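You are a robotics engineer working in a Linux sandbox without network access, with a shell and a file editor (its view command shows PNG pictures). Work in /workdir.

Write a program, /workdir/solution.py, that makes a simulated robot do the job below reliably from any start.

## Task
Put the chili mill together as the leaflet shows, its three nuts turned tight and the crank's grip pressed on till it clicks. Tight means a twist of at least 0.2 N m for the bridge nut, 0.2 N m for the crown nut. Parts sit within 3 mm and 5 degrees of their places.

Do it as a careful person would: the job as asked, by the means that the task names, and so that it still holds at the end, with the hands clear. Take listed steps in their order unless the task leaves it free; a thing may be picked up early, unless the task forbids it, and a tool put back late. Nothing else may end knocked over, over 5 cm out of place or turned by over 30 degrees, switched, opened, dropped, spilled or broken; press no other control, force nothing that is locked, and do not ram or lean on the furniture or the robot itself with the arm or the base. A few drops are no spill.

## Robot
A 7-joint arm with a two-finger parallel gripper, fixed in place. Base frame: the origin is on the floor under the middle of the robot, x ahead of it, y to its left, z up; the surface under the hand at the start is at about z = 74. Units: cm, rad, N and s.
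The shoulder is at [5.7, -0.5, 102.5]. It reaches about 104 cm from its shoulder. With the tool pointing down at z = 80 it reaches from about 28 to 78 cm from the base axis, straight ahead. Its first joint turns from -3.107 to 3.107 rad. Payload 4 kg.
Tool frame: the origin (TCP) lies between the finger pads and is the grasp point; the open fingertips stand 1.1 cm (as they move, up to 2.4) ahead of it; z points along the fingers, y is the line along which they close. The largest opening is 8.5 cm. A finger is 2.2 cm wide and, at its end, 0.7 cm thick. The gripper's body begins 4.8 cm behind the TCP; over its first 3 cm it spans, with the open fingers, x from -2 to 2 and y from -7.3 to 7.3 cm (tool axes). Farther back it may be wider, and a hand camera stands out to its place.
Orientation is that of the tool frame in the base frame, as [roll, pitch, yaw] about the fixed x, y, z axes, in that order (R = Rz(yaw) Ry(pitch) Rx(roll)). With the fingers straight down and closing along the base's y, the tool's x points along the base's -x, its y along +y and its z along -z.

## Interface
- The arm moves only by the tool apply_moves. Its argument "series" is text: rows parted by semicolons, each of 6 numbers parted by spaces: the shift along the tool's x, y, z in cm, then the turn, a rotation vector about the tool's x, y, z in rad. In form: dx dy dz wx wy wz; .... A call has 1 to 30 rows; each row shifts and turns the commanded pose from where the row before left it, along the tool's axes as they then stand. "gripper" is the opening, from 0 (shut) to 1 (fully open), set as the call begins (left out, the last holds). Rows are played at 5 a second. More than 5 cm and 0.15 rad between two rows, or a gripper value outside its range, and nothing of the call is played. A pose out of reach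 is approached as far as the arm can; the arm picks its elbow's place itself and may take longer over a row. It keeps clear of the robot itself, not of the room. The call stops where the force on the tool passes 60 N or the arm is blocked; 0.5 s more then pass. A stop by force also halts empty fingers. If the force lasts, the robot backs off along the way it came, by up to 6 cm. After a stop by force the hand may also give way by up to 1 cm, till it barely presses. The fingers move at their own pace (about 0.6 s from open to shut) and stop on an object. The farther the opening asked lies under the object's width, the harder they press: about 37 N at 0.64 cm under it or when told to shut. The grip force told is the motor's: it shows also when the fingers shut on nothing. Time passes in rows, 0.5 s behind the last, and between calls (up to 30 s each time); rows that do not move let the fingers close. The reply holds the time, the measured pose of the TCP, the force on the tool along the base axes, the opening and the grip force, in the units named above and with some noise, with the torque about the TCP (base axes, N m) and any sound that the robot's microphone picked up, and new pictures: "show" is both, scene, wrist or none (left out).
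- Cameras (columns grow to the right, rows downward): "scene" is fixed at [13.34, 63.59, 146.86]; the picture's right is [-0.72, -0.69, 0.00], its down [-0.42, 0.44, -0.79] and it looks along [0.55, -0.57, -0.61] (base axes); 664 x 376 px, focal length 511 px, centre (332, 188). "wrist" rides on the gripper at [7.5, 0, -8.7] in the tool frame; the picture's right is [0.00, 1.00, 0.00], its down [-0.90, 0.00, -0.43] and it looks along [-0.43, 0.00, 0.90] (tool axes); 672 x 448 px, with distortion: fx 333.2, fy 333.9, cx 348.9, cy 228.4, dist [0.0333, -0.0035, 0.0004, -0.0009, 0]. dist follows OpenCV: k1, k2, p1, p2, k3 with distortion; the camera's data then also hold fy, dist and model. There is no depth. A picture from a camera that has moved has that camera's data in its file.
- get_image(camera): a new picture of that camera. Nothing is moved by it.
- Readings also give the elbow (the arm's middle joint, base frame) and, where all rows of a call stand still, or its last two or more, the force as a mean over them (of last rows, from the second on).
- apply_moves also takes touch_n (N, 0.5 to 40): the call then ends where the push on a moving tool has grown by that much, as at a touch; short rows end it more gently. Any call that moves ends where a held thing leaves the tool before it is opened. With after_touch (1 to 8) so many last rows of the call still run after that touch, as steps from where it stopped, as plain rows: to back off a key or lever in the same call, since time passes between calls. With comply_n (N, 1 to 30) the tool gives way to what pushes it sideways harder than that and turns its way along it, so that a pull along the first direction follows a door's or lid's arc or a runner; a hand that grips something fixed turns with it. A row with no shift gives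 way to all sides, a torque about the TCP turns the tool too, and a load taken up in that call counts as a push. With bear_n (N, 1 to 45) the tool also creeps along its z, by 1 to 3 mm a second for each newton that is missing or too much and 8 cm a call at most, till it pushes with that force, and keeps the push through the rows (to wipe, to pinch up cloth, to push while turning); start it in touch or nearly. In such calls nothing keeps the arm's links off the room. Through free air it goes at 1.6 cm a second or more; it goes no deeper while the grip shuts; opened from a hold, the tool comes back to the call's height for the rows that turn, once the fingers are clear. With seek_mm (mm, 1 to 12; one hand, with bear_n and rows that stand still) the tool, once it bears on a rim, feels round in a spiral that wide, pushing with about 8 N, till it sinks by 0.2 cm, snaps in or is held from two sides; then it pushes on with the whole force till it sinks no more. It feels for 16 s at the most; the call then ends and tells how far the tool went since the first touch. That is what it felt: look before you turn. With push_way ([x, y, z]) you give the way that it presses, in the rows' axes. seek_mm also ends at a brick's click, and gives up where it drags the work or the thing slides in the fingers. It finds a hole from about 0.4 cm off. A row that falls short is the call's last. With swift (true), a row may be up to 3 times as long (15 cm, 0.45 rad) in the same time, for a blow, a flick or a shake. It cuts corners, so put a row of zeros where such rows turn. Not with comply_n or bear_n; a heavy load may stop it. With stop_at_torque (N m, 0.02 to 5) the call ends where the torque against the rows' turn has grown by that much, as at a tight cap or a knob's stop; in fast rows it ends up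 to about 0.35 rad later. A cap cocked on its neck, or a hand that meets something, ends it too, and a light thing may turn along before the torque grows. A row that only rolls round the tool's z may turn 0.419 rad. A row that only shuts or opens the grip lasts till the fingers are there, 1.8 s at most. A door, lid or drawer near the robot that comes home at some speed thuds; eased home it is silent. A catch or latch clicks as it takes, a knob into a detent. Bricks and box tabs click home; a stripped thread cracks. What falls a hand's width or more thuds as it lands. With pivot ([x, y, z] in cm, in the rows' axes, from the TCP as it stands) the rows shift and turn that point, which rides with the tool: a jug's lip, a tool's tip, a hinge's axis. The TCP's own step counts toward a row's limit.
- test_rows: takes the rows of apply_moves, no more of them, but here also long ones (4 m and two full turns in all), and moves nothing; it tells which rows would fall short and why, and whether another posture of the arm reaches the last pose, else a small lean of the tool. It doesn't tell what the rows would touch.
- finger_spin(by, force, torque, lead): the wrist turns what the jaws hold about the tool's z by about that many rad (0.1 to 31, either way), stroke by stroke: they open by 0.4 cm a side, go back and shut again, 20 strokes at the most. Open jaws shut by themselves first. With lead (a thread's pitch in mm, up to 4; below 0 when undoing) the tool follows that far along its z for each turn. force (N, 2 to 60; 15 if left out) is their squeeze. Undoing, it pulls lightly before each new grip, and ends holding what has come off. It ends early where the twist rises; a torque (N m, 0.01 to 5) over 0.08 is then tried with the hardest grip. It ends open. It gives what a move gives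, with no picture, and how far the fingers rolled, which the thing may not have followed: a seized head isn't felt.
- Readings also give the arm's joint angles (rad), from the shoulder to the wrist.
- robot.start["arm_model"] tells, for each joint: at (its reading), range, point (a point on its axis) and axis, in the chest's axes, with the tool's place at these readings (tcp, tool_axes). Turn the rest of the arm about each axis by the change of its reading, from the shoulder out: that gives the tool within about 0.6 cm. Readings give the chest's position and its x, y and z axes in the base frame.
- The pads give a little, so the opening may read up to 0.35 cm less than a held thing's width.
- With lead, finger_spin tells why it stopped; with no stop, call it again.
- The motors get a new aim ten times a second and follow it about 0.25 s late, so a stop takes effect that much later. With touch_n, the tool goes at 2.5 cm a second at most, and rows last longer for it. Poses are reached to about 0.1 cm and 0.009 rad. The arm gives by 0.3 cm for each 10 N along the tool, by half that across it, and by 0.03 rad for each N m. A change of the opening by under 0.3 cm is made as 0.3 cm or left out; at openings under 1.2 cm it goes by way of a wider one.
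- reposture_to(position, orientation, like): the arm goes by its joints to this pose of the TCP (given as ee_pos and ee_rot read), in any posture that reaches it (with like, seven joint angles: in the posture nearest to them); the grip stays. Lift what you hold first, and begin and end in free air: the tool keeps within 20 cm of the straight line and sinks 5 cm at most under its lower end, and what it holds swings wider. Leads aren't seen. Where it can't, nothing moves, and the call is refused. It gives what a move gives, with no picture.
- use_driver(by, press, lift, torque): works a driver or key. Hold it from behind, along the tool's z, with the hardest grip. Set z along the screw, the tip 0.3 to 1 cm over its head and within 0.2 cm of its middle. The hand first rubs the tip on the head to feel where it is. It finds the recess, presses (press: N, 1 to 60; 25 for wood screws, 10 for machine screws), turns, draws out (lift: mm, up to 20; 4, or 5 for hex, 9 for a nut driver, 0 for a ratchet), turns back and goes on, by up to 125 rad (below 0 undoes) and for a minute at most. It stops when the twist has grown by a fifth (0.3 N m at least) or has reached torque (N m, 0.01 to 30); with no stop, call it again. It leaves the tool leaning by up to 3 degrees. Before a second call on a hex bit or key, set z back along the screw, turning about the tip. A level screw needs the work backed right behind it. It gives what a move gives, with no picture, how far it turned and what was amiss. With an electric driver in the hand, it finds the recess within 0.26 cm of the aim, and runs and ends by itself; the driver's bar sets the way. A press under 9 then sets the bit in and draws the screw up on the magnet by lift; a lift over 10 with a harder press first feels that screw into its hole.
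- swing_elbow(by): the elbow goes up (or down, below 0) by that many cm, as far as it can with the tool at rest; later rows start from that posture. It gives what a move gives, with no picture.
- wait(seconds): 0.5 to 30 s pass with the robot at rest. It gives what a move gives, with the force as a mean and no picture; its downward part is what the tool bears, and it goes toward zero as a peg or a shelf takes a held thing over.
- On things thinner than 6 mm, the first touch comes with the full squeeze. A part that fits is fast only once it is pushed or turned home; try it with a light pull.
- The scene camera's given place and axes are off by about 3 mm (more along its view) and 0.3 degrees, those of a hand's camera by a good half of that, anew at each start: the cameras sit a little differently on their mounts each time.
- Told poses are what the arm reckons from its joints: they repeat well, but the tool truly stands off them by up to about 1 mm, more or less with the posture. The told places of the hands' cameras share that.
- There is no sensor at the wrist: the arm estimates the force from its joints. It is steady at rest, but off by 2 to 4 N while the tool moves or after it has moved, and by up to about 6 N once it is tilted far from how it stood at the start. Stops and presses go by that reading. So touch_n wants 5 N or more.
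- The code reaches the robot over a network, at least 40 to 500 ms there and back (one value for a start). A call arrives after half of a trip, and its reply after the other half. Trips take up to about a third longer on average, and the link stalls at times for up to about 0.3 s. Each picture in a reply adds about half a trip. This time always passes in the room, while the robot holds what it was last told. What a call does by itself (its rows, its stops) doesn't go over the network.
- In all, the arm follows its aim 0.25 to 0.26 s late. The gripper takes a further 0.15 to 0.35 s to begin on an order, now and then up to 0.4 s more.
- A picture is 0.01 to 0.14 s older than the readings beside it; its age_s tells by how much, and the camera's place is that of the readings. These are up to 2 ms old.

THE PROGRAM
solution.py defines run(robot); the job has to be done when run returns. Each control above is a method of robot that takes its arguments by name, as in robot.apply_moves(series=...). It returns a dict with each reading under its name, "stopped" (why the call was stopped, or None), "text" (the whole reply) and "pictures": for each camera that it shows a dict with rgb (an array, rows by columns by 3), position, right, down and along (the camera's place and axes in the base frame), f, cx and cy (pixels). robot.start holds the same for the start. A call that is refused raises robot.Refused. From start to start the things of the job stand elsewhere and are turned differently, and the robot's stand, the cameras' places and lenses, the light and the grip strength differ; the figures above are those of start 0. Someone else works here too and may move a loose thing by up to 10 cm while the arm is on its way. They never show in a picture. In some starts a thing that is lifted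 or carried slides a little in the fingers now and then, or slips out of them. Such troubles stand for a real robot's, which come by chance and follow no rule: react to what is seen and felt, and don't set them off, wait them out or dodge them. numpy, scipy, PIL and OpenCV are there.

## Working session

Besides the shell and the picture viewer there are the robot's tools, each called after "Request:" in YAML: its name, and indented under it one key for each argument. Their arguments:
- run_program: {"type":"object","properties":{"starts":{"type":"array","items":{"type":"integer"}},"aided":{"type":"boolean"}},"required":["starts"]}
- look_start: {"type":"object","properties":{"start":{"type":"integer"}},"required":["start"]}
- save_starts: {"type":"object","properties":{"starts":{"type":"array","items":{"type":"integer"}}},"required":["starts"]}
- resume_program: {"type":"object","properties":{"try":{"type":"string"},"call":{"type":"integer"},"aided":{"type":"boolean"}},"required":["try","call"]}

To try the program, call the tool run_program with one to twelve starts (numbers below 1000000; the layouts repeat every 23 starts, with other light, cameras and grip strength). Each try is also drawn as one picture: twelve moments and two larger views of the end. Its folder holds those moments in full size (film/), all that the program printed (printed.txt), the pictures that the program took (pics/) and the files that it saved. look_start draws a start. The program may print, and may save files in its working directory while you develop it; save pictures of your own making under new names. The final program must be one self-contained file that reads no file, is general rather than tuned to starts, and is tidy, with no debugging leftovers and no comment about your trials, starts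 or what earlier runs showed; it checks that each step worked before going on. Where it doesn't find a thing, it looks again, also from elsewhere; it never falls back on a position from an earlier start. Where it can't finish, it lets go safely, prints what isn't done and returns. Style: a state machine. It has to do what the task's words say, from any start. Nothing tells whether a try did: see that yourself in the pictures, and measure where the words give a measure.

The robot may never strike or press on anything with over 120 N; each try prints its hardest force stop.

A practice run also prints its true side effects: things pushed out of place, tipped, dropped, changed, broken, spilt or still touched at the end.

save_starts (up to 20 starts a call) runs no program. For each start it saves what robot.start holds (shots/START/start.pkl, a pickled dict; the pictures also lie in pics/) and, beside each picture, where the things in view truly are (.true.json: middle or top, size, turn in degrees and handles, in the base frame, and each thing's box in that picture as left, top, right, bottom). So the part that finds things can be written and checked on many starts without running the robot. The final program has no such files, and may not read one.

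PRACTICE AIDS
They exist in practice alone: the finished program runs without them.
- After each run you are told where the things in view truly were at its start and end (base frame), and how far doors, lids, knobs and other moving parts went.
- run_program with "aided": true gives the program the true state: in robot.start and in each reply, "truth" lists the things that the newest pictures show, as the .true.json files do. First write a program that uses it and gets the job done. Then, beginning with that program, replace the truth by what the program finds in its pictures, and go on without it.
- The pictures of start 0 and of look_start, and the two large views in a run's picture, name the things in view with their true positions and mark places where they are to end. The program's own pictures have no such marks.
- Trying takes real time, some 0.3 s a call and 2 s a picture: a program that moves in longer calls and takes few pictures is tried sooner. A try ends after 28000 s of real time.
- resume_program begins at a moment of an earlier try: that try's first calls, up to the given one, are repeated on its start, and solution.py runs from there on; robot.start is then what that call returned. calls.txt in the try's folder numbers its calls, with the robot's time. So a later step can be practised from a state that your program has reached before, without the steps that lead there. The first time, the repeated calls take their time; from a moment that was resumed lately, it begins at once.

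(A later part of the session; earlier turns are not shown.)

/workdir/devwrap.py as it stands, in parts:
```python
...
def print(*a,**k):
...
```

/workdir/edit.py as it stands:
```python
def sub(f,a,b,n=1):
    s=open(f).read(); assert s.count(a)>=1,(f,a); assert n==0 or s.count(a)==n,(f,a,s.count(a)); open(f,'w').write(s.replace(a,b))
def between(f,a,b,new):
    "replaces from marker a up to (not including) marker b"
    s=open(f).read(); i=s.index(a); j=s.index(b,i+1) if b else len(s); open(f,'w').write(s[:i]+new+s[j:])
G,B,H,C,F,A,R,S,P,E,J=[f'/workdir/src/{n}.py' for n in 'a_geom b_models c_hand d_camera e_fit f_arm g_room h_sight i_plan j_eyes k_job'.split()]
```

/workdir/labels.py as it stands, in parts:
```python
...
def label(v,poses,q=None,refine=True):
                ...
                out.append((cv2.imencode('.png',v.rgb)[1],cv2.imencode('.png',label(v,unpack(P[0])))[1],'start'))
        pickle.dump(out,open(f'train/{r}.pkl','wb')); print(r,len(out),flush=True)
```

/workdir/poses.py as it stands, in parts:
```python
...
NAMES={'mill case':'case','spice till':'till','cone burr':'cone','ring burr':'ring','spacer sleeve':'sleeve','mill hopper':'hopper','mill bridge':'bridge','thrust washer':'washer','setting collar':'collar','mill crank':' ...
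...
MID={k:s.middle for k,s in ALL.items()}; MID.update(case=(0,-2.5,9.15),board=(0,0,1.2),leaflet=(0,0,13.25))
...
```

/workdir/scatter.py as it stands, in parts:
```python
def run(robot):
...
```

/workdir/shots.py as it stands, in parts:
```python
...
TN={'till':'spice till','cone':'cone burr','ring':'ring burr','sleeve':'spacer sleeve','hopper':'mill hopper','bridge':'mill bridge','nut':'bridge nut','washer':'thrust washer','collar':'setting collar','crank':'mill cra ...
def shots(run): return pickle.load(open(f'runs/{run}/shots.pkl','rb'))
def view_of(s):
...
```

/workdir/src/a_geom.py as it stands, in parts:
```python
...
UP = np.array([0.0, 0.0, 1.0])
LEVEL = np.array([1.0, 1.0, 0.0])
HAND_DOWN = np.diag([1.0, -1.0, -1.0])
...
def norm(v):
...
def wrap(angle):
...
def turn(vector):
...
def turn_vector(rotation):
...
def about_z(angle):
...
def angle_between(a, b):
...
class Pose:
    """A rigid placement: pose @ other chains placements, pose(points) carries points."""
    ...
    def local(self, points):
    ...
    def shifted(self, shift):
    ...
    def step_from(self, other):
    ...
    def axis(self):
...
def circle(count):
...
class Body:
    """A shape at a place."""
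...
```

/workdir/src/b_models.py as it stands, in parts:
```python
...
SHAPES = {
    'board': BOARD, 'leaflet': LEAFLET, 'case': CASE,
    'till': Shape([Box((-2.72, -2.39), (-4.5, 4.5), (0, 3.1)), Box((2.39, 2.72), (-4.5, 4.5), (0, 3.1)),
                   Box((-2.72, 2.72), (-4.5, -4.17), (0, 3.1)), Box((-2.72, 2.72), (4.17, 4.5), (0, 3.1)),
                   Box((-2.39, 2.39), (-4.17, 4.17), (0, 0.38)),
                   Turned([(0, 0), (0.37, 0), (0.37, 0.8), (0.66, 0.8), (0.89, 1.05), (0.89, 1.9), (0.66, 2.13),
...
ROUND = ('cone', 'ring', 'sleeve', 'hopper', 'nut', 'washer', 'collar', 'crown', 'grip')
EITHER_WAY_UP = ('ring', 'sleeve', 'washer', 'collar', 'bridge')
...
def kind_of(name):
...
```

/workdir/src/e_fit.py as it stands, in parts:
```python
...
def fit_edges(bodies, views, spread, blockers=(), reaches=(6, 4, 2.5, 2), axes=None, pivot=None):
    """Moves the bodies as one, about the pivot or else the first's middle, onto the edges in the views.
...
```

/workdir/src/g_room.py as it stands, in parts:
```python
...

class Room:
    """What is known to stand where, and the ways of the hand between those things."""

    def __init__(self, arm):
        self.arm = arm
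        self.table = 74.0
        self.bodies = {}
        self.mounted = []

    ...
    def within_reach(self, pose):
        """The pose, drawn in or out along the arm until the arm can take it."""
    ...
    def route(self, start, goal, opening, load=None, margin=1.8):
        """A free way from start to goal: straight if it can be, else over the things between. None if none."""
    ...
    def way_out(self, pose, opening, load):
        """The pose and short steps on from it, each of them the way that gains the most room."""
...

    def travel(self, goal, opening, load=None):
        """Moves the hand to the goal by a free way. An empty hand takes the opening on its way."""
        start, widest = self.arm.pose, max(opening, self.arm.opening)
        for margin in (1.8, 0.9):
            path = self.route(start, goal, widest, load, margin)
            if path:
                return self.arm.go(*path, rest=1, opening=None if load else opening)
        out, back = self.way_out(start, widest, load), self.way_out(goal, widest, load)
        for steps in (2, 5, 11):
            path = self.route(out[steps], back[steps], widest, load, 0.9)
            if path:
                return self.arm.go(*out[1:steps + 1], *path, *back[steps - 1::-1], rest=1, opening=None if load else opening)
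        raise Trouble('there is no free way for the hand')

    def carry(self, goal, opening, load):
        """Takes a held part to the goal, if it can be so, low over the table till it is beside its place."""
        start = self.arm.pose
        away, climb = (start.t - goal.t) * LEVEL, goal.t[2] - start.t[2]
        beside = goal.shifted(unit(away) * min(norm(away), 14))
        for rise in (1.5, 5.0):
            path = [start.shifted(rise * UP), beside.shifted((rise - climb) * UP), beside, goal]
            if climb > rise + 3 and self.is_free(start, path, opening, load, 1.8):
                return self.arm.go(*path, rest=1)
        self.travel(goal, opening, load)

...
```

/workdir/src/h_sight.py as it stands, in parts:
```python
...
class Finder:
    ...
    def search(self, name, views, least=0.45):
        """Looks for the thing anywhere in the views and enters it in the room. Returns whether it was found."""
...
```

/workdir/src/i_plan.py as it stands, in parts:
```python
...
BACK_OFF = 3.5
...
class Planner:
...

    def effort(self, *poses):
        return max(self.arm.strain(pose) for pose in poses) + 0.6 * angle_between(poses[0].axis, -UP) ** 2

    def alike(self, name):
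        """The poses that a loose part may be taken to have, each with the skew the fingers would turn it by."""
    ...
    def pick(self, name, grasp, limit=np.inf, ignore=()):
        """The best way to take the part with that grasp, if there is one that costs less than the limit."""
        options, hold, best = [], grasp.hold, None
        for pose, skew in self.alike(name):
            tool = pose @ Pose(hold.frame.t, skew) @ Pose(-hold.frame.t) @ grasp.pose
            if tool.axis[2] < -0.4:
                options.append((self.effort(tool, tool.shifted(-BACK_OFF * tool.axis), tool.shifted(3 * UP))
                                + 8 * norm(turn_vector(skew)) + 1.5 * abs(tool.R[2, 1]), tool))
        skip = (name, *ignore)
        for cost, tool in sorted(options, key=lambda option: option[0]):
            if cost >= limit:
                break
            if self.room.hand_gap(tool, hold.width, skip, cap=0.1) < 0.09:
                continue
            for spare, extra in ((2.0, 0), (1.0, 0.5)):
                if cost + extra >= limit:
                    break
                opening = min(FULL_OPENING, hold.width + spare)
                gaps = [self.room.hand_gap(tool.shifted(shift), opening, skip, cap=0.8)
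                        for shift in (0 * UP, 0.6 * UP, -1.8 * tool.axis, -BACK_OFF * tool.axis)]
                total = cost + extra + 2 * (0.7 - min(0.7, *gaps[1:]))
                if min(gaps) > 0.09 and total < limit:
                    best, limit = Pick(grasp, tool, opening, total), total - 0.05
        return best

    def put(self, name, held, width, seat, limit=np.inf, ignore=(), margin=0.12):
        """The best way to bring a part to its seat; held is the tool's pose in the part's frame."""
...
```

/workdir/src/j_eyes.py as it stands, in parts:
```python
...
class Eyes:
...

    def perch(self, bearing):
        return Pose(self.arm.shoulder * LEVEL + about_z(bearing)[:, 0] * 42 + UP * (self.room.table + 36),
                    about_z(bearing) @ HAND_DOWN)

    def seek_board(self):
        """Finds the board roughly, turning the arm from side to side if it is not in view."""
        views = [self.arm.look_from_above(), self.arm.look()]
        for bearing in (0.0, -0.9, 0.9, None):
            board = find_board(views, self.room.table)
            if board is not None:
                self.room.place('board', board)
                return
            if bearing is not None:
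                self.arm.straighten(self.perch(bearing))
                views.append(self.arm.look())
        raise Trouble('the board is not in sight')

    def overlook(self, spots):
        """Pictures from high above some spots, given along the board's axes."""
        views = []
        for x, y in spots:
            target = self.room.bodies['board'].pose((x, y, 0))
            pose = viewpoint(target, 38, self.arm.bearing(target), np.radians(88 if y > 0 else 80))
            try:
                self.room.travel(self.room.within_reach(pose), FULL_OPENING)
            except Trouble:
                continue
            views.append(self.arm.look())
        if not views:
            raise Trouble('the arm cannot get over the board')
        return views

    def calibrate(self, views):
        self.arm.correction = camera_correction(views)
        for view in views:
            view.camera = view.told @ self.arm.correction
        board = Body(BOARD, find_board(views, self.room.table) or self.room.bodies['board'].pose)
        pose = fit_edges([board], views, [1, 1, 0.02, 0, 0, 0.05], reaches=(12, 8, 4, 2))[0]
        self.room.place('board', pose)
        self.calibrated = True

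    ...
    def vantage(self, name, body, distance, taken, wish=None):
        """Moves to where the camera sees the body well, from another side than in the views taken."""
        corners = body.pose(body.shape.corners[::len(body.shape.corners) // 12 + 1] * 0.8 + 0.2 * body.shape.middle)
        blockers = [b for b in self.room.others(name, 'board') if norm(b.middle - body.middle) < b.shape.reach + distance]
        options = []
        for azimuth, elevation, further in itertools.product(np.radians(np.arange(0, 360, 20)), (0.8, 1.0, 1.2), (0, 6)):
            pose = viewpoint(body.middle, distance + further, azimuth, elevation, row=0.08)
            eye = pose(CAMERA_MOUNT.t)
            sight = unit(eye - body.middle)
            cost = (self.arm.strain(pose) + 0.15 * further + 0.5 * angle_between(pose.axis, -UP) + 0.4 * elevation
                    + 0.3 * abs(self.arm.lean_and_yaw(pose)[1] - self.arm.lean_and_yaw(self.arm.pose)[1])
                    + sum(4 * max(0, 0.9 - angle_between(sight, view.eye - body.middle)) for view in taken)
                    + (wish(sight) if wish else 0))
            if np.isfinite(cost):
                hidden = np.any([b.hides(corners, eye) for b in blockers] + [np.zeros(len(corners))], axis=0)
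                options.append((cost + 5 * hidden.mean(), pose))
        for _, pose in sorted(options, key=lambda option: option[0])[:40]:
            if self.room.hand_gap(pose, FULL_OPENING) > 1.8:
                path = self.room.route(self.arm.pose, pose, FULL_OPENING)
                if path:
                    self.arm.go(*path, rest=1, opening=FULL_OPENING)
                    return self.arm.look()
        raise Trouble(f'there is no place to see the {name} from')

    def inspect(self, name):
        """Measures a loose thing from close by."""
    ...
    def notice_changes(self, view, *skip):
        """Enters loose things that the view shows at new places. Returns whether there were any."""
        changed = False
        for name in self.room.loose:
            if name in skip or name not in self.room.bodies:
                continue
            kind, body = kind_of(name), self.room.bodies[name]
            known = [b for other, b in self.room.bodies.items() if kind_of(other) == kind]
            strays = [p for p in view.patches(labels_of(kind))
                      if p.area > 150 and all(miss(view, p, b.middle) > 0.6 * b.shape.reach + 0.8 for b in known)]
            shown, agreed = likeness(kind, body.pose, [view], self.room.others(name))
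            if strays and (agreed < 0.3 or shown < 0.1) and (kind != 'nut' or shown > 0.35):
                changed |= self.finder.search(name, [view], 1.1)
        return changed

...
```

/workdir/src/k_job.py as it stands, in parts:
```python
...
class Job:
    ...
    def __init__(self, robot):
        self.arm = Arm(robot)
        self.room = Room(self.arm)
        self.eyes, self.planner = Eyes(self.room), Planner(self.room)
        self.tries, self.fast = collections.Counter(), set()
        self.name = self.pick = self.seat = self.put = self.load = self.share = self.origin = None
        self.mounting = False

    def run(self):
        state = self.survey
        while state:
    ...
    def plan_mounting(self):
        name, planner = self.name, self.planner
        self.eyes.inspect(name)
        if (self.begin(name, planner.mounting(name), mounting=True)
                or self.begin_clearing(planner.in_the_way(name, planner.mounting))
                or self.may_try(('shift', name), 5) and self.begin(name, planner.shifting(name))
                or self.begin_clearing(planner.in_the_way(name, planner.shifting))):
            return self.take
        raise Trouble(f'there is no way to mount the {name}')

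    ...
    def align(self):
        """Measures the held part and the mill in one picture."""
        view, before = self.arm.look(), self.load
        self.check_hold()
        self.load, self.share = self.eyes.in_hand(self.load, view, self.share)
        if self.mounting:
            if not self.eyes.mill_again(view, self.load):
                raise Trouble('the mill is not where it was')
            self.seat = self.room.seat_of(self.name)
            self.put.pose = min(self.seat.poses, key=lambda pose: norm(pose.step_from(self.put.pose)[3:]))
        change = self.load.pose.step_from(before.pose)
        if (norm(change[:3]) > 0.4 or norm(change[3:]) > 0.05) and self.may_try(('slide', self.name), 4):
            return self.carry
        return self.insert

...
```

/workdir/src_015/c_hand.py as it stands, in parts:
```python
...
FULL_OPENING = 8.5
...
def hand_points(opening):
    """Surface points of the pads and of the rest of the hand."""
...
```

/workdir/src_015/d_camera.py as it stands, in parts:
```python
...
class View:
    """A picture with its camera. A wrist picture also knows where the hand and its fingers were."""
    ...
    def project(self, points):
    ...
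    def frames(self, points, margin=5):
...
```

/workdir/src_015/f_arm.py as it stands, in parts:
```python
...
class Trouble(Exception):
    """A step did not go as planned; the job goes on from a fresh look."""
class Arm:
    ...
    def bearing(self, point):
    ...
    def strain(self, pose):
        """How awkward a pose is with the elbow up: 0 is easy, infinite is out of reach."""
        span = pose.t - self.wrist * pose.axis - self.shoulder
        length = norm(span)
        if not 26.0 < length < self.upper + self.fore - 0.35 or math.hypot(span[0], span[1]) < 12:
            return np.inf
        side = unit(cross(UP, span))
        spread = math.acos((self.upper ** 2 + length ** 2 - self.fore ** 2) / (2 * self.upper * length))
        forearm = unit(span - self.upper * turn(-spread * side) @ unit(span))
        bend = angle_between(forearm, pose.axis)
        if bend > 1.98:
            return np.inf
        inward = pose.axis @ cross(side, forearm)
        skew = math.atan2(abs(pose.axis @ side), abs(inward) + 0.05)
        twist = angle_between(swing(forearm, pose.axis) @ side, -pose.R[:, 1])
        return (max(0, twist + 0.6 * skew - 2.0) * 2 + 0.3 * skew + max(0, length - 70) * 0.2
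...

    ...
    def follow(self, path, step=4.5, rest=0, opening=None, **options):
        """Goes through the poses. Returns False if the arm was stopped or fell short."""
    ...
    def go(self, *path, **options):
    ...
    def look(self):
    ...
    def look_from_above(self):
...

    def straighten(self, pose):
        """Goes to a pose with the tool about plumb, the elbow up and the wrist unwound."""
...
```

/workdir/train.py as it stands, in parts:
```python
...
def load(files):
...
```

```bash
cd /workdir; export OPENBLAS_NUM_THREADS=1; cat > t5.py <<'E'
from shots import *
for r in sorted(glob.glob('runs/01[56]_*')):
    S=[s for s in shots(r[5:]) if s['opening'] is not None]; Q=np.array([s['q'] for s in S]); el=np.array([fk(q)[0][3][2] for q in Q])
    bad=np.flatnonzero((Q[:,1]<0)|(abs(Q[:,2])>1.5)|(abs(Q[:,4])>1.8))
    print(r[5:],len(S),'elbow min',el.min().round(),'odd',len(bad),[(S[k]['n'],S[k]['tag'],S[k]['name'],np.round(Q[k],1).tolist()) for k in bad[[0,-1]]] if len(bad) else '')
E
python3 t5.py | sed 's/np.float64//g' | cut -c1-230; grep -c "out of reach" runs/01[56]_*/log.txt | grep -v ":0"; grep -h "reposture" runs/016_start54/log.txt | cut -c1-250
```

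```text
015_start0 310 elbow min 111.0 odd 15 [(401, 'align', 'hopper', [-0.7, 1.2, -1.6, 0.8, 0.7, 1.7, 1.2]), (852, 'locate_case', 'bridge', [-0.6, 0.9, -1.6, 1.7, 1.3, 1.4, 1.7])]
015_start1 375 elbow min 117.0 odd 234 [(401, 'survey', 'crown', [0.4, -0.2, 0.3, 2.2, 0.1, 0.9, -0.1]), (1116, 'survey', 'crown', [3.0, -1.2, 1.5, 1.1, 1.5, 1.5, -0.6])]
015_start10 526 elbow min 111.0 odd 302 [(399, 'survey', 'crown', [-0.2, -0.1, 0.3, 2.1, 0.1, 0.9, -0.1]), (1305, 'locate_case', 'crown', [2.2, -1.0, 2.0, 0.9, 0.6, 1.6, -1.9])]
015_start12 544 elbow min 110.0 odd 393 [(428, 'survey', 'crown', [0.1, -0.2, 0.2, 2.2, 0.0, 0.9, -0.0]), (1375, 'locate_case', 'crown', [2.7, -0.2, 2.8, 1.9, 0.0, 0.6, -3.1])]
015_start15 412 elbow min 110.0 odd 8 [(470, 'survey', 'crown', [0.2, -0.1, 0.2, 2.1, 0.0, 0.9, -0.0]), (759, 'survey', 'crown', [0.8, -0.1, 0.7, 2.1, 0.1, 0.9, -0.1])]
015_start18 507 elbow min 114.0 odd 349 [(323, 'survey', 'crown', [0.5, -0.1, -0.0, 2.1, 0.0, 0.9, 0.0]), (1298, 'locate_case', 'crown', [2.3, -1.1, 1.2, 1.9, 1.3, 1.5, 1.9])]
015_start2 538 elbow min 111.0 odd 391 [(338, 'survey', 'crown', [0.0, -0.1, 0.0, 2.1, -0.0, 0.8, 0.0]), (1323, 'locate_case', 'crown', [2.2, -1.0, 1.3, 1.8, 1.4, 1.6, 1.9])]
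015_start20 558 elbow min 111.0 odd 323 [(338, 'survey', 'crown', [-0.8, -0.0, 0.1, 2.0, 0.0, 0.8, -0.0]), (1360, 'locate_case', 'crown', [2.0, -1.1, 1.7, 0.6, 1.4, 1.9, 1.3])]
015_start3 547 elbow min 106.0 odd 440 [(2, 'survey', None, [2.2, -0.7, 1.4, 1.4, 0.7, 1.8, 2.4]), (1335, 'locate_case', 'crank', [2.1, -1.0, 1.3, 1.9, 1.4, 1.5, 1.8])]
015_start5 369 elbow min 113.0 odd 4 [(112, 'survey', 'case', [1.0, -0.2, 0.5, 2.1, 0.1, 0.9, -0.1]), (743, 'survey', 'till', [-1.0, 0.6, -1.6, 1.9, 0.8, 1.1, -0.8])]
015_start6 99 elbow min 116.0 odd 0 
015_start8 316 elbow min 106.0 odd 3 [(289, 'take', 'ring', [-0.2, 1.4, 1.5, 0.9, -1.0, 1.5, -1.3]), (295, 'align', 'ring', [-0.5, 1.2, 1.6, 0.7, -0.9, 1.7, -1.1])]
016_start49 95 elbow min 116.0 odd 0 
016_start50 91 elbow min 114.0 odd 0 
016_start51 111 elbow min 116.0 odd 0 
016_start53 142 elbow min 110.0 odd 0 
016_start54 238 elbow min 109.0 odd 21 [(409, 'plan_mounting', 'second nut', [-0.6, 1.3, 1.6, 1.6, -1.3, 1.6, -0.9]), (665, 'survey', 'second nut', [-0.2, 0.8, 1.6, 1.6, -0.9, 1.3, 0.8])]
016_start57 107 elbow min 110.0 odd 0 
016_start58 108 elbow min 108.0 odd 0 
016_start59 137 elbow min 116.0 odd 2 [(387, 'survey', 'crank', [0.4, -0.2, 0.2, 2.2, 0.0, 0.9, -0.1]), (389, 'survey', 'crank', [0.1, -0.1, 0.6, 2.1, 0.1, 0.8, -0.1])]
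016_start60 182 elbow min 106.0 odd 0 
016_start61 156 elbow min 107.0 odd 5 [(22, 'survey', None, [0.1, -0.1, 0.1, 2.1, -0.0, 0.8, 0.0]), (438, 'take', 'crown', [0.8, 0.8, 0.6, 2.3, -2.4, 0.6, -0.8])]
016_start62 90 elbow min 110.0 odd 1 [(2, 'survey', None, [-0.8, 0.6, -1.6, 1.5, 0.7, 1.7, 2.4]), (2, 'survey', None, [-0.8, 0.6, -1.6, 1.5, 0.7, 1.7, 2.4])]
016_start67 272 elbow min 112.0 odd 125 [(349, 'survey', 'crank', [0.8, -0.0, 0.5, 2.0, 0.0, 0.9, -0.0]), (762, 'locate_case', 'crank', [2.3, -1.2, 1.5, 0.9, 0.9, 1.7, -2.0])]
runs/015_start1/log.txt:169
runs/015_start18/log.txt:37
runs/016_start67/log.txt:16
   #3 t5 reposture_to position=[ 27.91 -35.84 110.  ] orientation=[ 3.14  0.   -1.02] like=[-1.02  0.3   0.    1.4   0.    1.4   0.  ] -> [ 27.92 -35.81 110.  ] F[ 0.8 -1.3 -0.6] w8.51 
```

```bash
cd /workdir; export OPENBLAS_NUM_THREADS=1; cat > e1.py <<'E'
from edit import *
sub(A,'''        bend = angle_between(forearm, pose.axis)
        if bend > 1.98:
            return np.inf
''','''        if angle_between(forearm, pose.axis) > 1.98 or angle_between(span, UP) - spread < 0.12:
            return np.inf
''')
sub(A,'''    def straighten(self, pose):''','''    def is_twisted(self):
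        """Whether the shoulder or the wrist has flipped over, so that joints may come to their ends."""
        q = self.reply['joint angles']
        return q[1] < -0.1 or abs(q[2]) > 1.8 or abs(q[4]) > 1.9 or q[5] < 0 and self.pose.axis[2] < -0.95

    def straighten(self, pose):''')
between(R,'''    def travel(self''','''    def carry(self''','''    def perch(self, bearing):
        return Pose(self.arm.shoulder * LEVEL + about_z(bearing)[:, 0] * 42 + UP * (self.table + 36),
                    about_z(bearing) @ HAND_DOWN)

    def unwind(self):
        """Takes a twisted arm high over the table and brings it back into its usual posture there."""
        arm = self.arm
        for _ in range(10 * arm.is_twisted()):
            tool, last_joint = arm.pose, arm.reply['joint angles'][6]
            if tool.t[2] > self.table + 32:
                return arm.straighten(self.perch(arm.bearing(tool.t)))
            roll = np.clip(last_joint - np.clip(last_joint, -2.3, 2.3), -0.4, 0.4)
            goal = self.within_reach(Pose(tool.t + 7 * UP, tool.R @ about_z(roll)))
            arm.follow(self.route(tool, goal, arm.opening, None, 0.9) or self.way_out(tool, arm.opening, None)[1:4])

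    def drive(self, path, opening, load=None):
        """Follows a path. Where it ends low, it ends slowly and by feel, since a thing may have been put there."""
        poses = [p for a, b in zip([self.arm.pose] + path, path) for p in self.arm.between(a, b)]
        points = np.concatenate([*hand_points(round(opening, 1))] + ([load.pose(load.shape.corners)] if load else []))
        high = [k for k, pose in enumerate(poses) if pose(points)[:, 2].min() > self.table + TALLEST]
        swift = high[-1] + 1 if high else 0
        if swift:
            self.arm.go(*poses[:swift], rest=int(swift == len(poses)), opening=None if load else opening)
        if swift < len(poses):
            self.arm.go(*poses[swift:], rest=1, opening=None if load else opening, touch_n=18)

    def travel(self, goal, opening, load=None):
        """Moves the hand to the goal by a free way. An empty hand takes the opening on its way."""
        if load is None:
            self.unwind()
        start, widest = self.arm.pose, max(opening, self.arm.opening)
        for margin in (1.8, 0.9):
            path = self.route(start, goal, widest, load, margin)
            if path:
                return self.drive(path, opening, load)
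        out, back = self.way_out(start, widest, load), self.way_out(goal, widest, load)
        for steps in (2, 5, 11):
            path = self.route(out[steps], back[steps], widest, load, 0.9)
            if path:
                return self.drive(out[1:steps + 1] + path + back[steps - 1::-1], opening, load)
        raise Trouble('there is no free way for the hand')

''')
sub(R,"return self.arm.go(*path, rest=1)\n        self.travel","return self.drive(path, opening, load)\n        self.travel")
sub(R,'''class Room:''','''TALLEST = 7.5


class Room:''')
between(E,'''    def perch(self''','''    def seek_board''','')
sub(E,"self.perch(","self.room.perch(",2)
sub(E,'''        corners = body.pose(body.shape.corners[::''','''        self.room.unwind()
        corners = body.pose(body.shape.corners[::''')
sub(E,"self.arm.go(*path, rest=1, opening=FULL_OPENING)","self.room.drive(path, FULL_OPENING)")
sub(E,"changed |= self.finder.search(name, [view], 1.1)","changed |= self.finder.search(name, [view], 1.1 if view.tool else 0.75)")
sub(P,'''    def effort(self, *poses):
''','''    def effort(self, *poses):
        if poses[0].axis[2] > -0.35:
            return np.inf
''')
sub(P,'''            if tool.axis[2] < -0.4:
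                options.append((self.effort(tool, tool.shifted(-BACK_OFF * tool.axis), tool.shifted(3 * UP))
                                + 8 * norm(turn_vector(skew)) + 1.5 * abs(tool.R[2, 1]), tool))
''','''            options.append((self.effort(tool, tool.shifted(-BACK_OFF * tool.axis), tool.shifted(3 * UP))
                            + 8 * norm(turn_vector(skew)) + 1.5 * abs(tool.R[2, 1]), tool))
''')
sub(J,'''        name, planner = self.name, self.planner
        self.eyes.inspect(name)
''','''        name, planner = self.name, self.planner
        self.eyes.notice_changes(self.arm.look_from_above())
        self.eyes.inspect(name)
''')
sub(J,'''        self.mounting = False
        turns =''','''        self.mounting = False
        for view in (self.arm.look_from_above(), self.arm.look()):
            self.eyes.notice_changes(view)
        turns =''')
sub(J,'''            self.put.pose = min(self.seat.poses, key=lambda pose: norm(pose.step_from(self.put.pose)[3:]))
''','''            self.put.pose = min(self.seat.poses, key=lambda pose: norm(pose.step_from(self.put.pose)[3:]))
        elif self.eyes.notice_changes(view):
            raise Trouble('things have been moved')
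''')
E
python3 e1.py; python3 names.py; cat poses.py | head -30; cat render.py; cat train.py
```

```text
undefined set()
no attr {'SIGHT', 'CELL'}
unused set()
"true poses per picture, from the truth lists and edge fits"
from render import *
NAMES={'mill case':'case','spice till':'till','cone burr':'cone','ring burr':'ring','spacer sleeve':'sleeve','mill hopper':'hopper','mill bridge':'bridge','thrust washer':'washer','setting collar':'collar','mill crank':'crank','bridge nut':'nut','crown nut':'crown','crank grip':'grip','mill board':'board','leaflet':'leaflet'}
ALL=SHAPES
MID={k:s.middle for k,s in ALL.items()}; MID.update(case=(0,-2.5,9.15),board=(0,0,1.2),leaflet=(0,0,13.25))
def tracks(vs):
    "per picture: key -> truth entry"
    last={}; per=[]
    for v in vs:
        cur={}; nuts=[t for t in v.truth if t['name']=='bridge nut']
        for t in v.truth:
            if t['name']!='bridge nut' and t['name'] in NAMES: cur[NAMES[t['name']]]=t
        d=lambda t,k: norm(np.array(t['centre'])-last[k]['centre']) if k in last else 3.0
        if nuts:
            best=min(itertools.permutations(['nutA','nutB'],len(nuts)),key=lambda ks:sum(d(t,k) for t,k in zip(nuts,ks)))
            cur.update(zip(best,nuts))
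        last.update(cur); per.append(cur)
    out=[]
    for i in range(len(vs)):
        o={}
        for k in last:
            j=min([j for j in range(len(vs)) if k in per[j]],key=lambda j:abs(j-i)+0.1*(j>i)); o[k]=per[j][k]
        out.append(o)
    return out
def kind(k): return 'nut' if k.startswith('nut') else k
def solve(run):
    T,vs=load_cal(run); tr=tracks(vs); P=[{} for v in vs]; log=[]
    for k in tr[0]:
        sh=ALL[kind(k)]; mid=np.array(MID[kind(k)],float); groups=[]
        for i,t in enumerate(tr):
"analytic ray casting of the shapes, for training labels"
from dev import *
LI={k:i for i,k in enumerate(LABELS)}; IGN=255
def hit_box(s,o,d,grow=0.0):
    o=s.at.local(o); d=(d@s.at.R).astype(np.float32); d[np.abs(d)<1e-7]=1e-7
    a=((s.low-grow-o).astype(np.float32))/d; b=((s.high+grow-o).astype(np.float32))/d
    n=np.minimum(a,b).max(1); f=np.maximum(a,b).min(1)
    return np.where((n<f)&(n>0),n,np.inf),None
def hit_turned(s,o,d,grow=0.0):
    o=s.at.local(o); d=d@s.at.R; T=np.full(len(d),np.inf); bore=np.zeros(len(d),bool)
    for (r0,z0),(r1,z1) in zip(s.outline,s.ends):
        if r0==0 and r1==0: continue
        if z0==z1:
            t=(z0-o[2])/np.where(np.abs(d[:,2])<1e-9,1e-9,d[:,2]); r=np.hypot(o[0]+t*d[:,0],o[1]+t*d[:,1]); lo=min(r0,r1); small=0<lo<0.5
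            ok=(r<=max(r0,r1))&((r>=lo)|small)&(t>0)&(t<T); T[ok]=t[ok]; bore[ok]=(r<lo)[ok]
        else:
            k=(r1-r0)/(z1-z0); c=r0+k*(o[2]-z0)
            A=d[:,0]**2+d[:,1]**2-(k*d[:,2])**2; B=o[0]*d[:,0]+o[1]*d[:,1]-c*k*d[:,2]; C=o[0]**2+o[1]**2-c*c
            D=B*B-A*C; q=np.sqrt(np.maximum(D,0)); A=np.where(np.abs(A)<1e-9,1e-9,A)
            for t in ((-B-q)/A,(-B+q)/A):
                z=o[2]+t*d[:,2]; ok=(D>0)&(z>=min(z0,z1))&(z<=max(z0,z1))&(t>0)&(t<T); T[ok]=t[ok]; bore[ok]=False
    return T,bore
def all_rays(v):
    w,h=v.size; g=np.stack(np.meshgrid(np.arange(w),np.arange(h)),-1).reshape(-1,2); return v.rays(g)
def cast(v,rays,items,grow=0.0):
    "items: (name, body). returns label image and depth"
    w,h=v.size; Z=np.full(w*h,np.inf); L=np.zeros(w*h,np.uint8)
    for name,b in items:
        o=b.pose.local(v.eye)
        for s in b.shape.solids:
            c=s.corners.mean(0); rad=np.linalg.norm(s.corners-c,axis=1).max()+0.1+2*grow; off=b.pose(c)-v.eye; dist=norm(off)
            idx=np.flatnonzero(rays@off>np.sqrt(max(dist**2-rad**2,0))) if dist>rad else np.arange(len(rays))
            if not len(idx): continue
            d=rays[idx]@b.pose.R; t,bore=(hit_box if isinstance(s,Box) else hit_turned)(s,o,d,grow)
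            lab=np.full(len(idx),LI[s.label or name],np.uint8)
            if bore is not None: lab[bore]=LI['bore']
            fin=np.isfinite(t)
            for x,y,z,r,up in b.shape.bores:
                p=o+d*np.where(fin,t,0)[:,None]; lab[fin&(np.abs(p[:,2]-z)<0.01)&(np.hypot(p[:,0]-x,p[:,1]-y)<r)]=LI['bore']
            k=t<Z[idx]; Z[idx[k]]=t[k]; L[idx[k]]=lab[k]
    return L.reshape(h,w),Z.reshape(h,w)
PAL=np.array([[0,0,0],[120,120,60],[255,255,255],[90,90,140],[120,60,20],[0,200,200],[200,200,255],[255,160,60],[255,255,0],[160,255,160],[130,0,200],[200,150,0],[255,0,0],[0,160,0],[255,150,255],[255,0,130],[150,255,0],[0,90,255],[255,100,0],[0,0,255],[0,255,255]]+[[128,128,128]]*235,np.uint8)
def show(rgb,L,a=0.35):
    im=(rgb*(1-a)+PAL[L]*a).astype(np.uint8); e=np.zeros(L.shape,bool); e[1:]|=L[1:]!=L[:-1]; e[:,1:]|=L[:,1:]!=L[:,:-1]; im[e]=PAL[L][e]; return im[...,::-1].copy()
"usage: train.py out.npz steps lr [init.npz]"
import numpy as np,cv2,pickle,glob,sys,time,os
from scipy.linalg.blas import sgemm
cv2.setNumThreads(1); rng=np.random.default_rng(); f32=np.float32
NC=21; S=192; B=8
SPEC=[(12,16),(16,28),(28,28),(28,36),(36,36),(36,36),(36,36),(36,36),(36,36),(36,36),(36,28),(28,16),(16,20)]
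def offs(w): return [(i-1)*w+(j-1) for i in range(3) for j in range(3)]
def border(Y): Y[:,0]=0;Y[:,-1]=0;Y[:,:,0]=0;Y[:,:,-1]=0; return Y
def conv(X,W,b=None):
    n,h,w,c=X.shape; Y=np.empty((n,h,w,W.shape[2]),f32); Y[:]=0 if b is None else b
    x=X.reshape(-1,c); y=Y.reshape(-1,W.shape[2]); m=w+1; O=offs(w)
    for a in range(m,len(x)-m,4096):
        e=min(a+4096,len(x)-m)
        for k,o in enumerate(O): sgemm(1.,W[k].T,x[a+o:e+o].T,1.,y[a:e].T,overwrite_c=1)
    return border(Y)
def wgrad(X,D):
    n,h,w,c=X.shape; x=X.reshape(-1,c); d=D.reshape(-1,D.shape[3]); m=w+1; G=np.zeros((9,c,d.shape[1]),f32); O=offs(w)
    for a in range(m,len(x)-m,1024):
        e=min(a+1024,len(x)-m)
        for k,o in enumerate(O): G[k]+=x[a+o:e+o].T@d[a:e]
    return G,np.ones(len(d),f32)@d
def pool(X,k=0.25):
    n,h,w,c=X.shape; Y=np.zeros((n,h//2+1,w//2+1,c),f32); I=X[:,1:-1,1:-1]; t=I[:,::2]+I[:,1::2]; Y[:,1:-1,1:-1]=(t[:,:,::2]+t[:,:,1::2])*f32(k); return Y
def upadd(X,Z,k=1):
    Y=Z.copy(); I=X[:,1:-1,1:-1]*f32(k)
    for i in (1,2):
        for j in (1,2): Y[:,i:-1:2,j:-1:2]+=I
    return Y
def forward(P,X):
    I=[];A=[]
    def c(x):
        i=len(I); I.append(x); y=conv(x,P[2*i],P[2*i+1]); np.maximum(y,0,out=y); A.append(y); return y
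    e1=c(X); e2=c(c(pool(e1))); e3=c(c(pool(e2))); e4=c(c(pool(e3))); e5=c(c(pool(e4)))
    d=c(upadd(c(upadd(c(upadd(c(upadd(e5,e4)),e3)),e2)),e1))
    return d.reshape(-1,d.shape[3])@P[-2]+P[-1],I,A
def backward(P,I,A,dl):
    G=[None]*len(P); G[-2]=A[-1].reshape(len(dl),-1).T@dl; G[-1]=np.ones(len(dl),f32)@dl
    def b(i,d):
        d*=A[i]>0; G[2*i],G[2*i+1]=wgrad(I[i],d)
        if i: return conv(d,np.ascontiguousarray(P[2*i][::-1].transpose(0,2,1)))
    s1=b(12,(dl@P[-2].T).reshape(A[-1].shape)); s2=b(11,pool(s1,1)); s3=b(10,pool(s2,1)); s4=b(9,pool(s3,1))
    d=b(7,b(8,pool(s4,1))); d=b(5,b(6,upadd(d,s4,.25))); d=b(3,b(4,upadd(d,s3,.25))); d=b(1,b(2,upadd(d,s2,.25))); b(0,upadd(d,s1,.25))
    return G
def prep(rgb,mean):
    x=np.log(rgb+f32(12))-f32(np.log(mean+12)); x=x@(np.eye(3)*4-0.85).astype(f32); h,w=x.shape[:2]
    return x.reshape(h//2,2,w//2,2,3).transpose(0,2,1,3,4).reshape(h//2,w//2,12)
def load(files):
    items=[]
    for f in files: items+=pickle.load(open(f,'rb'))
    name=f'/tmp/train{os.getpid()}.bin'; M=np.memmap(name,np.uint8,'w+',shape=(len(items),448,672,4)); os.unlink(name); D=[]; spots=[[] for _ in range(NC)]
    for i,(a,b,tag) in enumerate(items):
        a=cv2.imdecode(a,-1); b=cv2.imdecode(b,-1); a=a[:448,:672]; b=b[:448,:672]; h,w=b.shape; M[i,:h,:w,:3]=a; M[i,:h,:w,3]=b; D.append((np.asarray(M[i,:h,:w]),float(a.mean()),tag))
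        sub=b[::2,::2]
        for c in np.unique(sub):
            if c<NC:
                y,x=np.nonzero(sub==c)
                if len(y)>3:
                    for k in rng.integers(len(y),size=int(np.clip(len(y)**.5/4,1,8))): spots[c].append((i,2*x[k],2*y[k]))
    return D,spots
CP=np.array([5,1.5,1.5,1,1,1,1.5,1.2,.7,2,1.5,1.5,1,1,2,1,1.2,2,1.2,1.5,1.]); CP/=CP.sum()
def crop(D,spots,c,jit=50):
    i,x,y=spots[c][rng.integers(len(spots[c]))]; im,mean,tag=D[i]
    s=np.exp(rng.normal(0.03,0.2)); a=rng.uniform(0,2*np.pi) if rng.random()<.5 else rng.normal(0,.1)
    A=s*np.array([[np.cos(a),-np.sin(a)],[np.sin(a),np.cos(a)]])@np.diag([rng.choice([-1,1]),1])
    M=np.c_[A,S/2+rng.uniform(-jit,jit,2)-A@[x,y]]
    w=cv2.warpAffine(im,M,(S,S),flags=cv2.INTER_LINEAR,borderMode=cv2.BORDER_REFLECT); n=cv2.warpAffine(im,M,(S,S),flags=cv2.INTER_NEAREST,borderMode=cv2.BORDER_CONSTANT,borderValue=(255,)*4)
    out=cv2.warpAffine(np.ones(im.shape[:2],np.uint8),M,(S,S),flags=cv2.INTER_NEAREST)==0; w[out]=mean
    return w[...,:3].astype(f32),n[...,3].copy(),mean
def sample(D,spots):
    x,l,mean=crop(D,spots,rng.choice(NC,p=CP))
    while rng.random()<0.25:
        c=rng.integers(9,20); x2,l2,m2=crop(D,spots,c,60); m=(l2==c).astype(np.uint8)
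        m|=(l2==20)&(cv2.dilate(m,np.ones((13,13),np.uint8))>0)
        al=cv2.GaussianBlur(m.astype(f32),(0,0),0.7)[...,None]; x=x*(1-al)+x2*al*f32((mean/m2)**.7); l[m>0]=l2[m>0]
    g=np.exp(rng.normal(0,.035,3)+rng.normal(0,.15)).astype(f32)
    if rng.random()<.25:
        f=cv2.resize(rng.normal(0,1,(4,4)).astype(f32),(S,S),interpolation=cv2.INTER_CUBIC); f=np.clip(f*f32(rng.uniform(1,8)),0,1)[...,None]
        x=x*np.exp(f*(f32(rng.uniform(-.6,.7))*np.array([1.1,1,.85],f32)))
    e=np.exp(rng.normal(0,.2)); x=x*(g*f32(e)); mean*=e
    if rng.random()<.4: x=f32(mean)*(x/f32(mean))**f32(np.exp(rng.normal(0,.12)))
    if rng.random()<.3: gr=x.mean(2,keepdims=True); x=gr+(x-gr)*f32(rng.uniform(.75,1.25))
    x=np.clip(x,0,255)
    r=rng.random()
    if r<.3: x=cv2.GaussianBlur(x,(0,0),rng.uniform(.4,1.3))
    elif r<.5: x=x+(x-cv2.GaussianBlur(x,(0,0),1.0))*f32(rng.uniform(0,1.2))
    if rng.random()<.6: x=x+NOISE[rng.integers(64):,rng.integers(64):][:S,:S]*f32(rng.uniform(0,5))
    return prep(np.clip(x,0,255),mean),l[rng.integers(2)::2,rng.integers(2)::2]
NOISE=rng.normal(0,1,(S+64,S+64,3)).astype(f32)
CW=np.zeros(256,f32); CW[:NC]=1.5; CW[:3]=1; CW[3:5]=1; CW[20]=2.5
if __name__=='__main__':
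    out,steps,lr=sys.argv[1],int(sys.argv[2]),float(sys.argv[3])
    D,spots=load(sorted(glob.glob('train/*.pkl'))); print(len(D),flush=True)
    P=[]
    for a,b in SPEC: P+=[rng.normal(0,(1.6/(9*a))**.5,(9,a,b)).astype(f32),np.zeros(b,f32)]
    P+=[rng.normal(0,.15,(20,NC)).astype(f32),np.zeros(NC,f32)]
    if len(sys.argv)>4: z=np.load(sys.argv[4]); P=[z[f'arr_{i}'] for i in range(len(P))]
    ST=[{} for p in P[::2]]; t0=time.time(); conf=np.zeros((NC,NC)); tot=[]; gn=None
    for t in range(1,steps+1):
        X=np.zeros((B,S//2+2,S//2+2,12),f32); L=np.full((B,S//2+2,S//2+2),255,np.uint8)
        for k in range(B): X[k,1:-1,1:-1],L[k,1:-1,1:-1]=sample(D,spots)
        z,I,A=forward(P,X); L=L.ravel(); w=CW[L]; lab=np.minimum(L,NC-1); ar=np.arange(len(L))
        zt=np.ascontiguousarray(z.T); zt-=zt.max(0); np.maximum(zt,-25,out=zt); np.exp(zt,out=zt); zt/=zt.sum(0)
        tot.append(float(-(np.log(zt[lab,ar])*w).sum()/w.sum()))
        if t%10==0: k=w>0; np.add.at(conf,(lab[k],zt.argmax(0)[k]),1)
        zt[lab,ar]-=1; zt*=w/f32(len(L)); G=backward(P,I,A,np.ascontiguousarray(zt.T))
        n=np.sqrt(sum(float((g*g).sum()) for g in G)); gn=n if gn is None else .98*gn+.02*min(n,2*gn); sc=min(1,1.3*gn/n)
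        r=lr*min(t/200,1)*min(1,max(0.01,(1-t/steps)/0.7))
        for i,st in enumerate(ST):
            W,b=P[2*i],P[2*i+1]; g=np.r_[G[2*i].reshape(-1,len(b)),G[2*i+1][None]]*f32(sc)
            if not st: st.update(L=g@g.T,R=g.T@g,m=0*g,v=0*g,U=np.linalg.eigh(g@g.T)[1][:,::-1].copy(),V=np.linalg.eigh(g.T@g)[1][:,::-1].copy()); continue
            st['m']+=f32(.07)*(g-st['m']); U,V=st['U'],st['V']; q=U.T@g@V; st['v']+=f32(.01)*(q*q-st['v'])
            u=U@((U.T@st['m']@V)/(np.sqrt(st['v']/f32(1-.99**(t-1)))+f32(1e-9)))@V.T*f32(r/(1-.93**(t-1)))
            W-=u[:-1].reshape(W.shape); b-=u[-1]; W*=f32(1-0.02*r)
            st['L']+=f32(.01)*(g@g.T-st['L']); st['R']+=f32(.01)*(g.T@g-st['R'])
            if (t+2*i)%25==0 or t<12:
                for M,Q,ax in (('L','U',0),('R','V',1)):
                    A_=st[M].astype(float)@st[Q]; o=np.argsort(-(A_*st[Q]).sum(0)); st['v']=st['v'].take(o,ax); st[Q]=np.linalg.qr(A_[:,o])[0].astype(f32)
        if t%500==0:
            iou=np.diag(conf)/(conf.sum(0)+conf.sum(1)-np.diag(conf)+1)
            print(t,round(time.time()-t0),round(np.mean(tot),4),(100*iou).astype(int).tolist(),flush=True); tot=[]; conf[:]=0; np.savez(out,*P)
```

```bash
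cd /workdir; sed -n 30,70p poses.py; du -sh train; ls train | wc -l; tail -2 train2.log; df -h /tmp /workdir | tail -2; python3 - <<'E'
import pickle,glob,collections
c=collections.Counter()
for f in glob.glob('/workdir/runs/01[567]_*/shots.pkl'):
    for s in pickle.load(open(f,'rb')): c[f[14:17],s['tag']]+=1
print(sorted(c.items()))
E
```

```text
        for i,t in enumerate(tr):
            for g in groups:
                a=tr[g[0]][k]
                if norm(np.array(a['centre'])-t[k]['centre'])<1.5 and abs(a['tilt']-t[k]['tilt'])<4: g.append(i); break
            else: groups.append([i])
        for g in groups:
            t=tr[g[0]][k]; R=about_z(np.radians(t['yaw'])); c=np.array(t['centre'],float)
            use=[i for i in g if vs[i].tag!='scene' and vs[i].shows(c[None])[0]]; use.sort(key=lambda i:norm(vs[i].eye-c)); use=use[:5]
            if k in('leaflet','board'): pose=Pose(c,R)
            else:
                V=[]
                for i in use:
                    import copy; v=copy.copy(vs[i]); v.tones=vs[i].tones; sft=c-tr[i][k]['centre']; v.camera=v.camera.shifted(sft); v.tool=v.tool.shifted(sft); V.append(v)
                B=[Body(sh,Pose(-mid))]; tilt=np.radians(t['tilt']); best=None
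                if t['tilt']==0 or t['tilt']==180:
                    best=fit_edges(B,Pose(c,R@turn([tilt,0,0])),V,[.03,.03,.03,0,0,.01],reaches=(3,2))
                else:
                    cands=[]
                    for a in np.radians(np.arange(0,360,15 if t['tilt']>15 else 45)):
                        cands.append(fit_edges(B,Pose(c,turn(tilt*about_z(a)[:,0])@R),V[:3],[.02,.02,.02,.02,.02,.1],reaches=(4,)))
                    cands.sort(key=lambda c:-c[1])
                    best=max([fit_edges(B,p,V,[.03,.03,.03,.03,.03,.1],reaches=(4,3,2)) for p,_ in cands[:4]],key=lambda c:c[1])
                pose=best[0]
                if t['tilt'] or best[1]<0.3: log.append(f"{k}:t{t['tilt']}/{np.degrees(angle_between(pose.axis,UP)):.0f} s{best[1]:.2f} n{len(V)}")
            for i in g: P[i][k]=pose.shifted(np.array(tr[i][k]['centre'])-c)@Pose(-mid)
    print(run,'; '.join(log),flush=True)
    return [{k:(p.t,p.R) for k,p in d.items()} for d in P]
if __name__=='__main__':
    for r in RUNS[int(sys.argv[1])::2]: pickle.dump(solve(r),open(f'runs/{r}/poses.pkl','wb'))
260M	train
23
29500 3056 0.1427 [94, 95, 89, 87, 87, 71, 52, 89, 76, 64, 78, 69, 93, 87, 77, 78, 82, 62, 90, 90, 66]
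30000 3111 0.1383 [95, 95, 90, 88, 86, 71, 51, 88, 69, 67, 77, 66, 93, 89, 68, 79, 82, 68, 85, 90, 67]
/dev/vda        252G  9.4G   72G  12% /
/dev/vda        252G  9.4G   72G  12% /
[(('015', 'align'), 188), (('015', 'locate_case'), 1181), (('015', 'plan_case_move'), 2), (('015', 'plan_mounting'), 397), (('015', 'square_crank'), 10), (('015', 'survey'), 3149), (('015', 'take'), 335), (('015', 'tighten_crown'), 2), (('015', 'verify'), 122), (('016', 'align'), 166), (('016', 'check_crank'), 30), (('016', 'locate_case'), 125), (('016', 'plan_case_move'), 2), (('016', 'plan_mounting'), 494), (('016', 'survey'), 539), (('016', 'take'), 343), (('016', 'verify'), 158), (('017', 'align'), 108), (('017', 'locate_case'), 24), (('017', 'plan_mounting'), 291), (('017', 'scatter'), 738), (('017', 'survey'), 230), (('017', 'take'), 231)]
```

```bash
cd /workdir; export OPENBLAS_NUM_THREADS=1; cat > labels2.py <<'E'
"labels for the pictures of job runs: python labels2.py PART NPARTS 'runs/01[567]_*'"
from labels import *
import collections
def view_of(s):
    p=dict(s['pic']); p['rgb']=cv2.imdecode(p['rgb'],-1)
    return View(p,s['opening'],Pose(*s['corr']) if s['opening'] is not None else None)
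def cam_of(s):
    p=dict(s['pic']); p['rgb']=np.zeros((448,672,3),np.uint8) if s['opening'] is not None else np.zeros((376,664,3),np.uint8)
    v=View(p,s['opening'],Pose(*s['corr']) if s['opening'] is not None else None); v.rgb=None; return v
def same(a,b,k):
    return norm(np.subtract(a['centre'],b['centre']))<0.16 and abs(a['tilt']-b['tilt'])<3 and (k in ROUND and a['tilt']%180<2 or abs(wrap(np.radians(a['yaw']-b['yaw'])))<0.04)
def episodes(S):
    E=[]
    for i,s in enumerate(S):
        for t in s['truth'] or []:
            k=NAMES.get(t['name'])
            if not k: continue
            e=next((e for e in E[::-1] if e['k']==k and same(e['t'],t,k)),None)
            if e is None: e=dict(k=k,t=t,idx=[]); E.append(e)
            e['idx'].append(i)
    return E
def solve(e,S,C,view):
    k,t=e['k'],e['t']; sh=SHAPES[k]; mid=np.array(MID[k],float); c=np.array(t['centre'],float); tilt=np.radians(t['tilt']); R0=about_z(np.radians(t['yaw']))
    at=lambda R:Pose(c,R)@Pose(-mid)
    if k=='leaflet': return at(R0),1
    bel=[]
    for i in sorted(set(e['idx']+[min(j+1,len(S)-1) for j in e['idx']])):
        s=S[i]; ps=[Pose(*p) for n,p in s['bodies'].items() if kind_of(n)==k]
        if C[i].tool and s['name'] and kind_of(s['name'])==k:
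            for q in (s['load'],s.get('held'),S[min(i+1,len(S)-1)]['load']):
                if q and i in e['idx']: ps.append(C[i].tool@Pose(*q))
        for p in ps:
            if abs(np.linalg.det(p.R)-1)>1e-3 or not np.isfinite(p.R).all(): continue
            for p in [p]+([p@Pose(mid,HAND_DOWN)@Pose(-mid)] if k in EITHER_WAY_UP else []):
                if norm(p(mid)-c)<0.6 and abs(angle_between(p.axis,UP)-tilt)<0.09 and all(norm(p.step_from(b)[3:])>0.03 for b in bel): bel.append(p)
    use=[i for i in e['idx'] if C[i].tool and C[i].frames(c[None])[0]]; use.sort(key=lambda i:norm(C[i].eye-c)); use=use[:3]
    if k=='board':
        good=[p for p in bel if norm(p(mid)-c)<0.3]; return (good[-1] if good else at(R0)),1
    if k in ROUND and t['tilt']%180<1: return at(turn([tilt,0,0])),1
    V=[view(i) for i in use]
    if not V: return (at(bel[-1].R),1) if bel else (at(R0),1) if t['tilt']==0 else (at(R0),0)
    fit=lambda R,reaches,V=V:fit_edges([Body(sh,at(R))],V,[.04,.04,.04]+[0.02*(t['tilt']>0)]*2+[0.02],reaches=reaches)
    best=max([fit(p.R,(4,3,2)) for p in bel[-3:]]+([fit(R0,(4,3,2))] if t['tilt']==0 else []),key=lambda f:f[1],default=(None,0))
    if best[1]<0.3 and t['tilt']>0:
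        Rs=[]
        for a in np.radians(np.arange(0,360,10 if t['tilt']>15 else 45)):
            R=turn(tilt*about_z(a)[:,0])
            if k not in ROUND:
                ps=np.radians(np.arange(0,360,1.)); x=np.array([R@about_z(p)[:,0] for p in ps]); d=np.abs(wrap(np.arctan2(x[:,1],x[:,0])-np.radians(t['yaw'])))+0.02/np.maximum(np.hypot(x[:,0],x[:,1]),1e-3); R=R@about_z(ps[d.argmin()])
            Rs.append(R)
        f=sorted([fit(R,(5,),V[:2]) for R in Rs],key=lambda f:-f[1])[:5]
        best=max([best]+[fit(p.R,(4,3,2)) for p,_ in f],key=lambda f:f[1])
    return best[0] or at(R0),best[1]+0.12*bool(bel)+(t['tilt']==0)
KEEP={'015':dict(survey=.06,locate_case=.06,plan_mounting=.4,take=.5),'016':dict(survey=.2,locate_case=.3,plan_mounting=.5,take=.7),'017':dict(survey=.6,plan_mounting=.5,take=.7)}
def do(run):
    S=pickle.load(open(f'runs/{run}/shots.pkl','rb')); rng=np.random.default_rng(0); keep=KEEP.get(run[:3],dict(survey=.15,locate_case=.2,plan_mounting=.3,take=.4,align=.5))
    good=[s for s in S if norm(s['corr'][0])>0]
    for s in S: s['corr']=good[0]['corr']
    C=[cam_of(s) for s in S]; view=functools.lru_cache(40)(lambda i:view_of(S[i])); E=episodes(S); out=[]; bad=[]
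    for i,s in enumerate(S):
        if rng.random()>keep.get(s['tag'],1) or not s['truth']: continue
        poses={}; unsure=[]; listed=collections.Counter(e['k'] for e in E if i in e['idx'])
        for e in E:
            between=e['idx'][0]<i<e['idx'][-1] and listed[e['k']]<1+(e['k']=='nut')
            if i in e['idx'] or between or e['k'] in('board','leaflet','case') and not listed[e['k']] and e['k'] not in poses:
                if 'sol' not in e:
                    e['sol']=solve(e,S,C,view)
                    if e['sol'][1]<0.22: bad.append(f"{e['k']}t{e['t']['tilt']}s{e['sol'][1]:.2f}")
                key=e['k'] if e['k']!='nut' else 'nutA' if 'nutA' not in poses else 'nutB'
                poses[key]=e['sol'][0]
                if e['sol'][1]<0.22: unsure.append(e)
        if 'board' not in poses: continue
        v=view_of(s); L=label(v,dict(sorted(poses.items(),key=lambda kv:kv[0]!='board')),s['q'])
        for e in unsure:
            c=np.array(e['t']['centre']); cv2.circle(L,tuple(v.project(c).astype(int).tolist()),int(v.focal[0]*(SHAPES[e['k']].reach+0.3)/max(v.camera.local(c)[2],3)),IGN,-1)
        out.append((s['pic']['rgb'],cv2.imencode('.png',L)[1],s['tag']))
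    pickle.dump(out,open(f'train/{run}.pkl','wb')); print(run,len(out),' '.join(bad),flush=True)
if __name__=='__main__':
    runs=sorted((os.path.basename(r) for r in glob.glob(sys.argv[3])),reverse=True)
    for r in runs[int(sys.argv[1])::int(sys.argv[2])]:
        if not os.path.exists(f'train/{r}.pkl'): do(r)
E
time (timeout 560 python3 labels2.py 0 1 'runs/017_start109' & timeout 560 python3 labels2.py 0 1 'runs/016_start67'; wait)
```

```text
016_start67 97 
017_start109 116 
real	0m54.844s
user	1m39.712s
sys	0m1.557s
```

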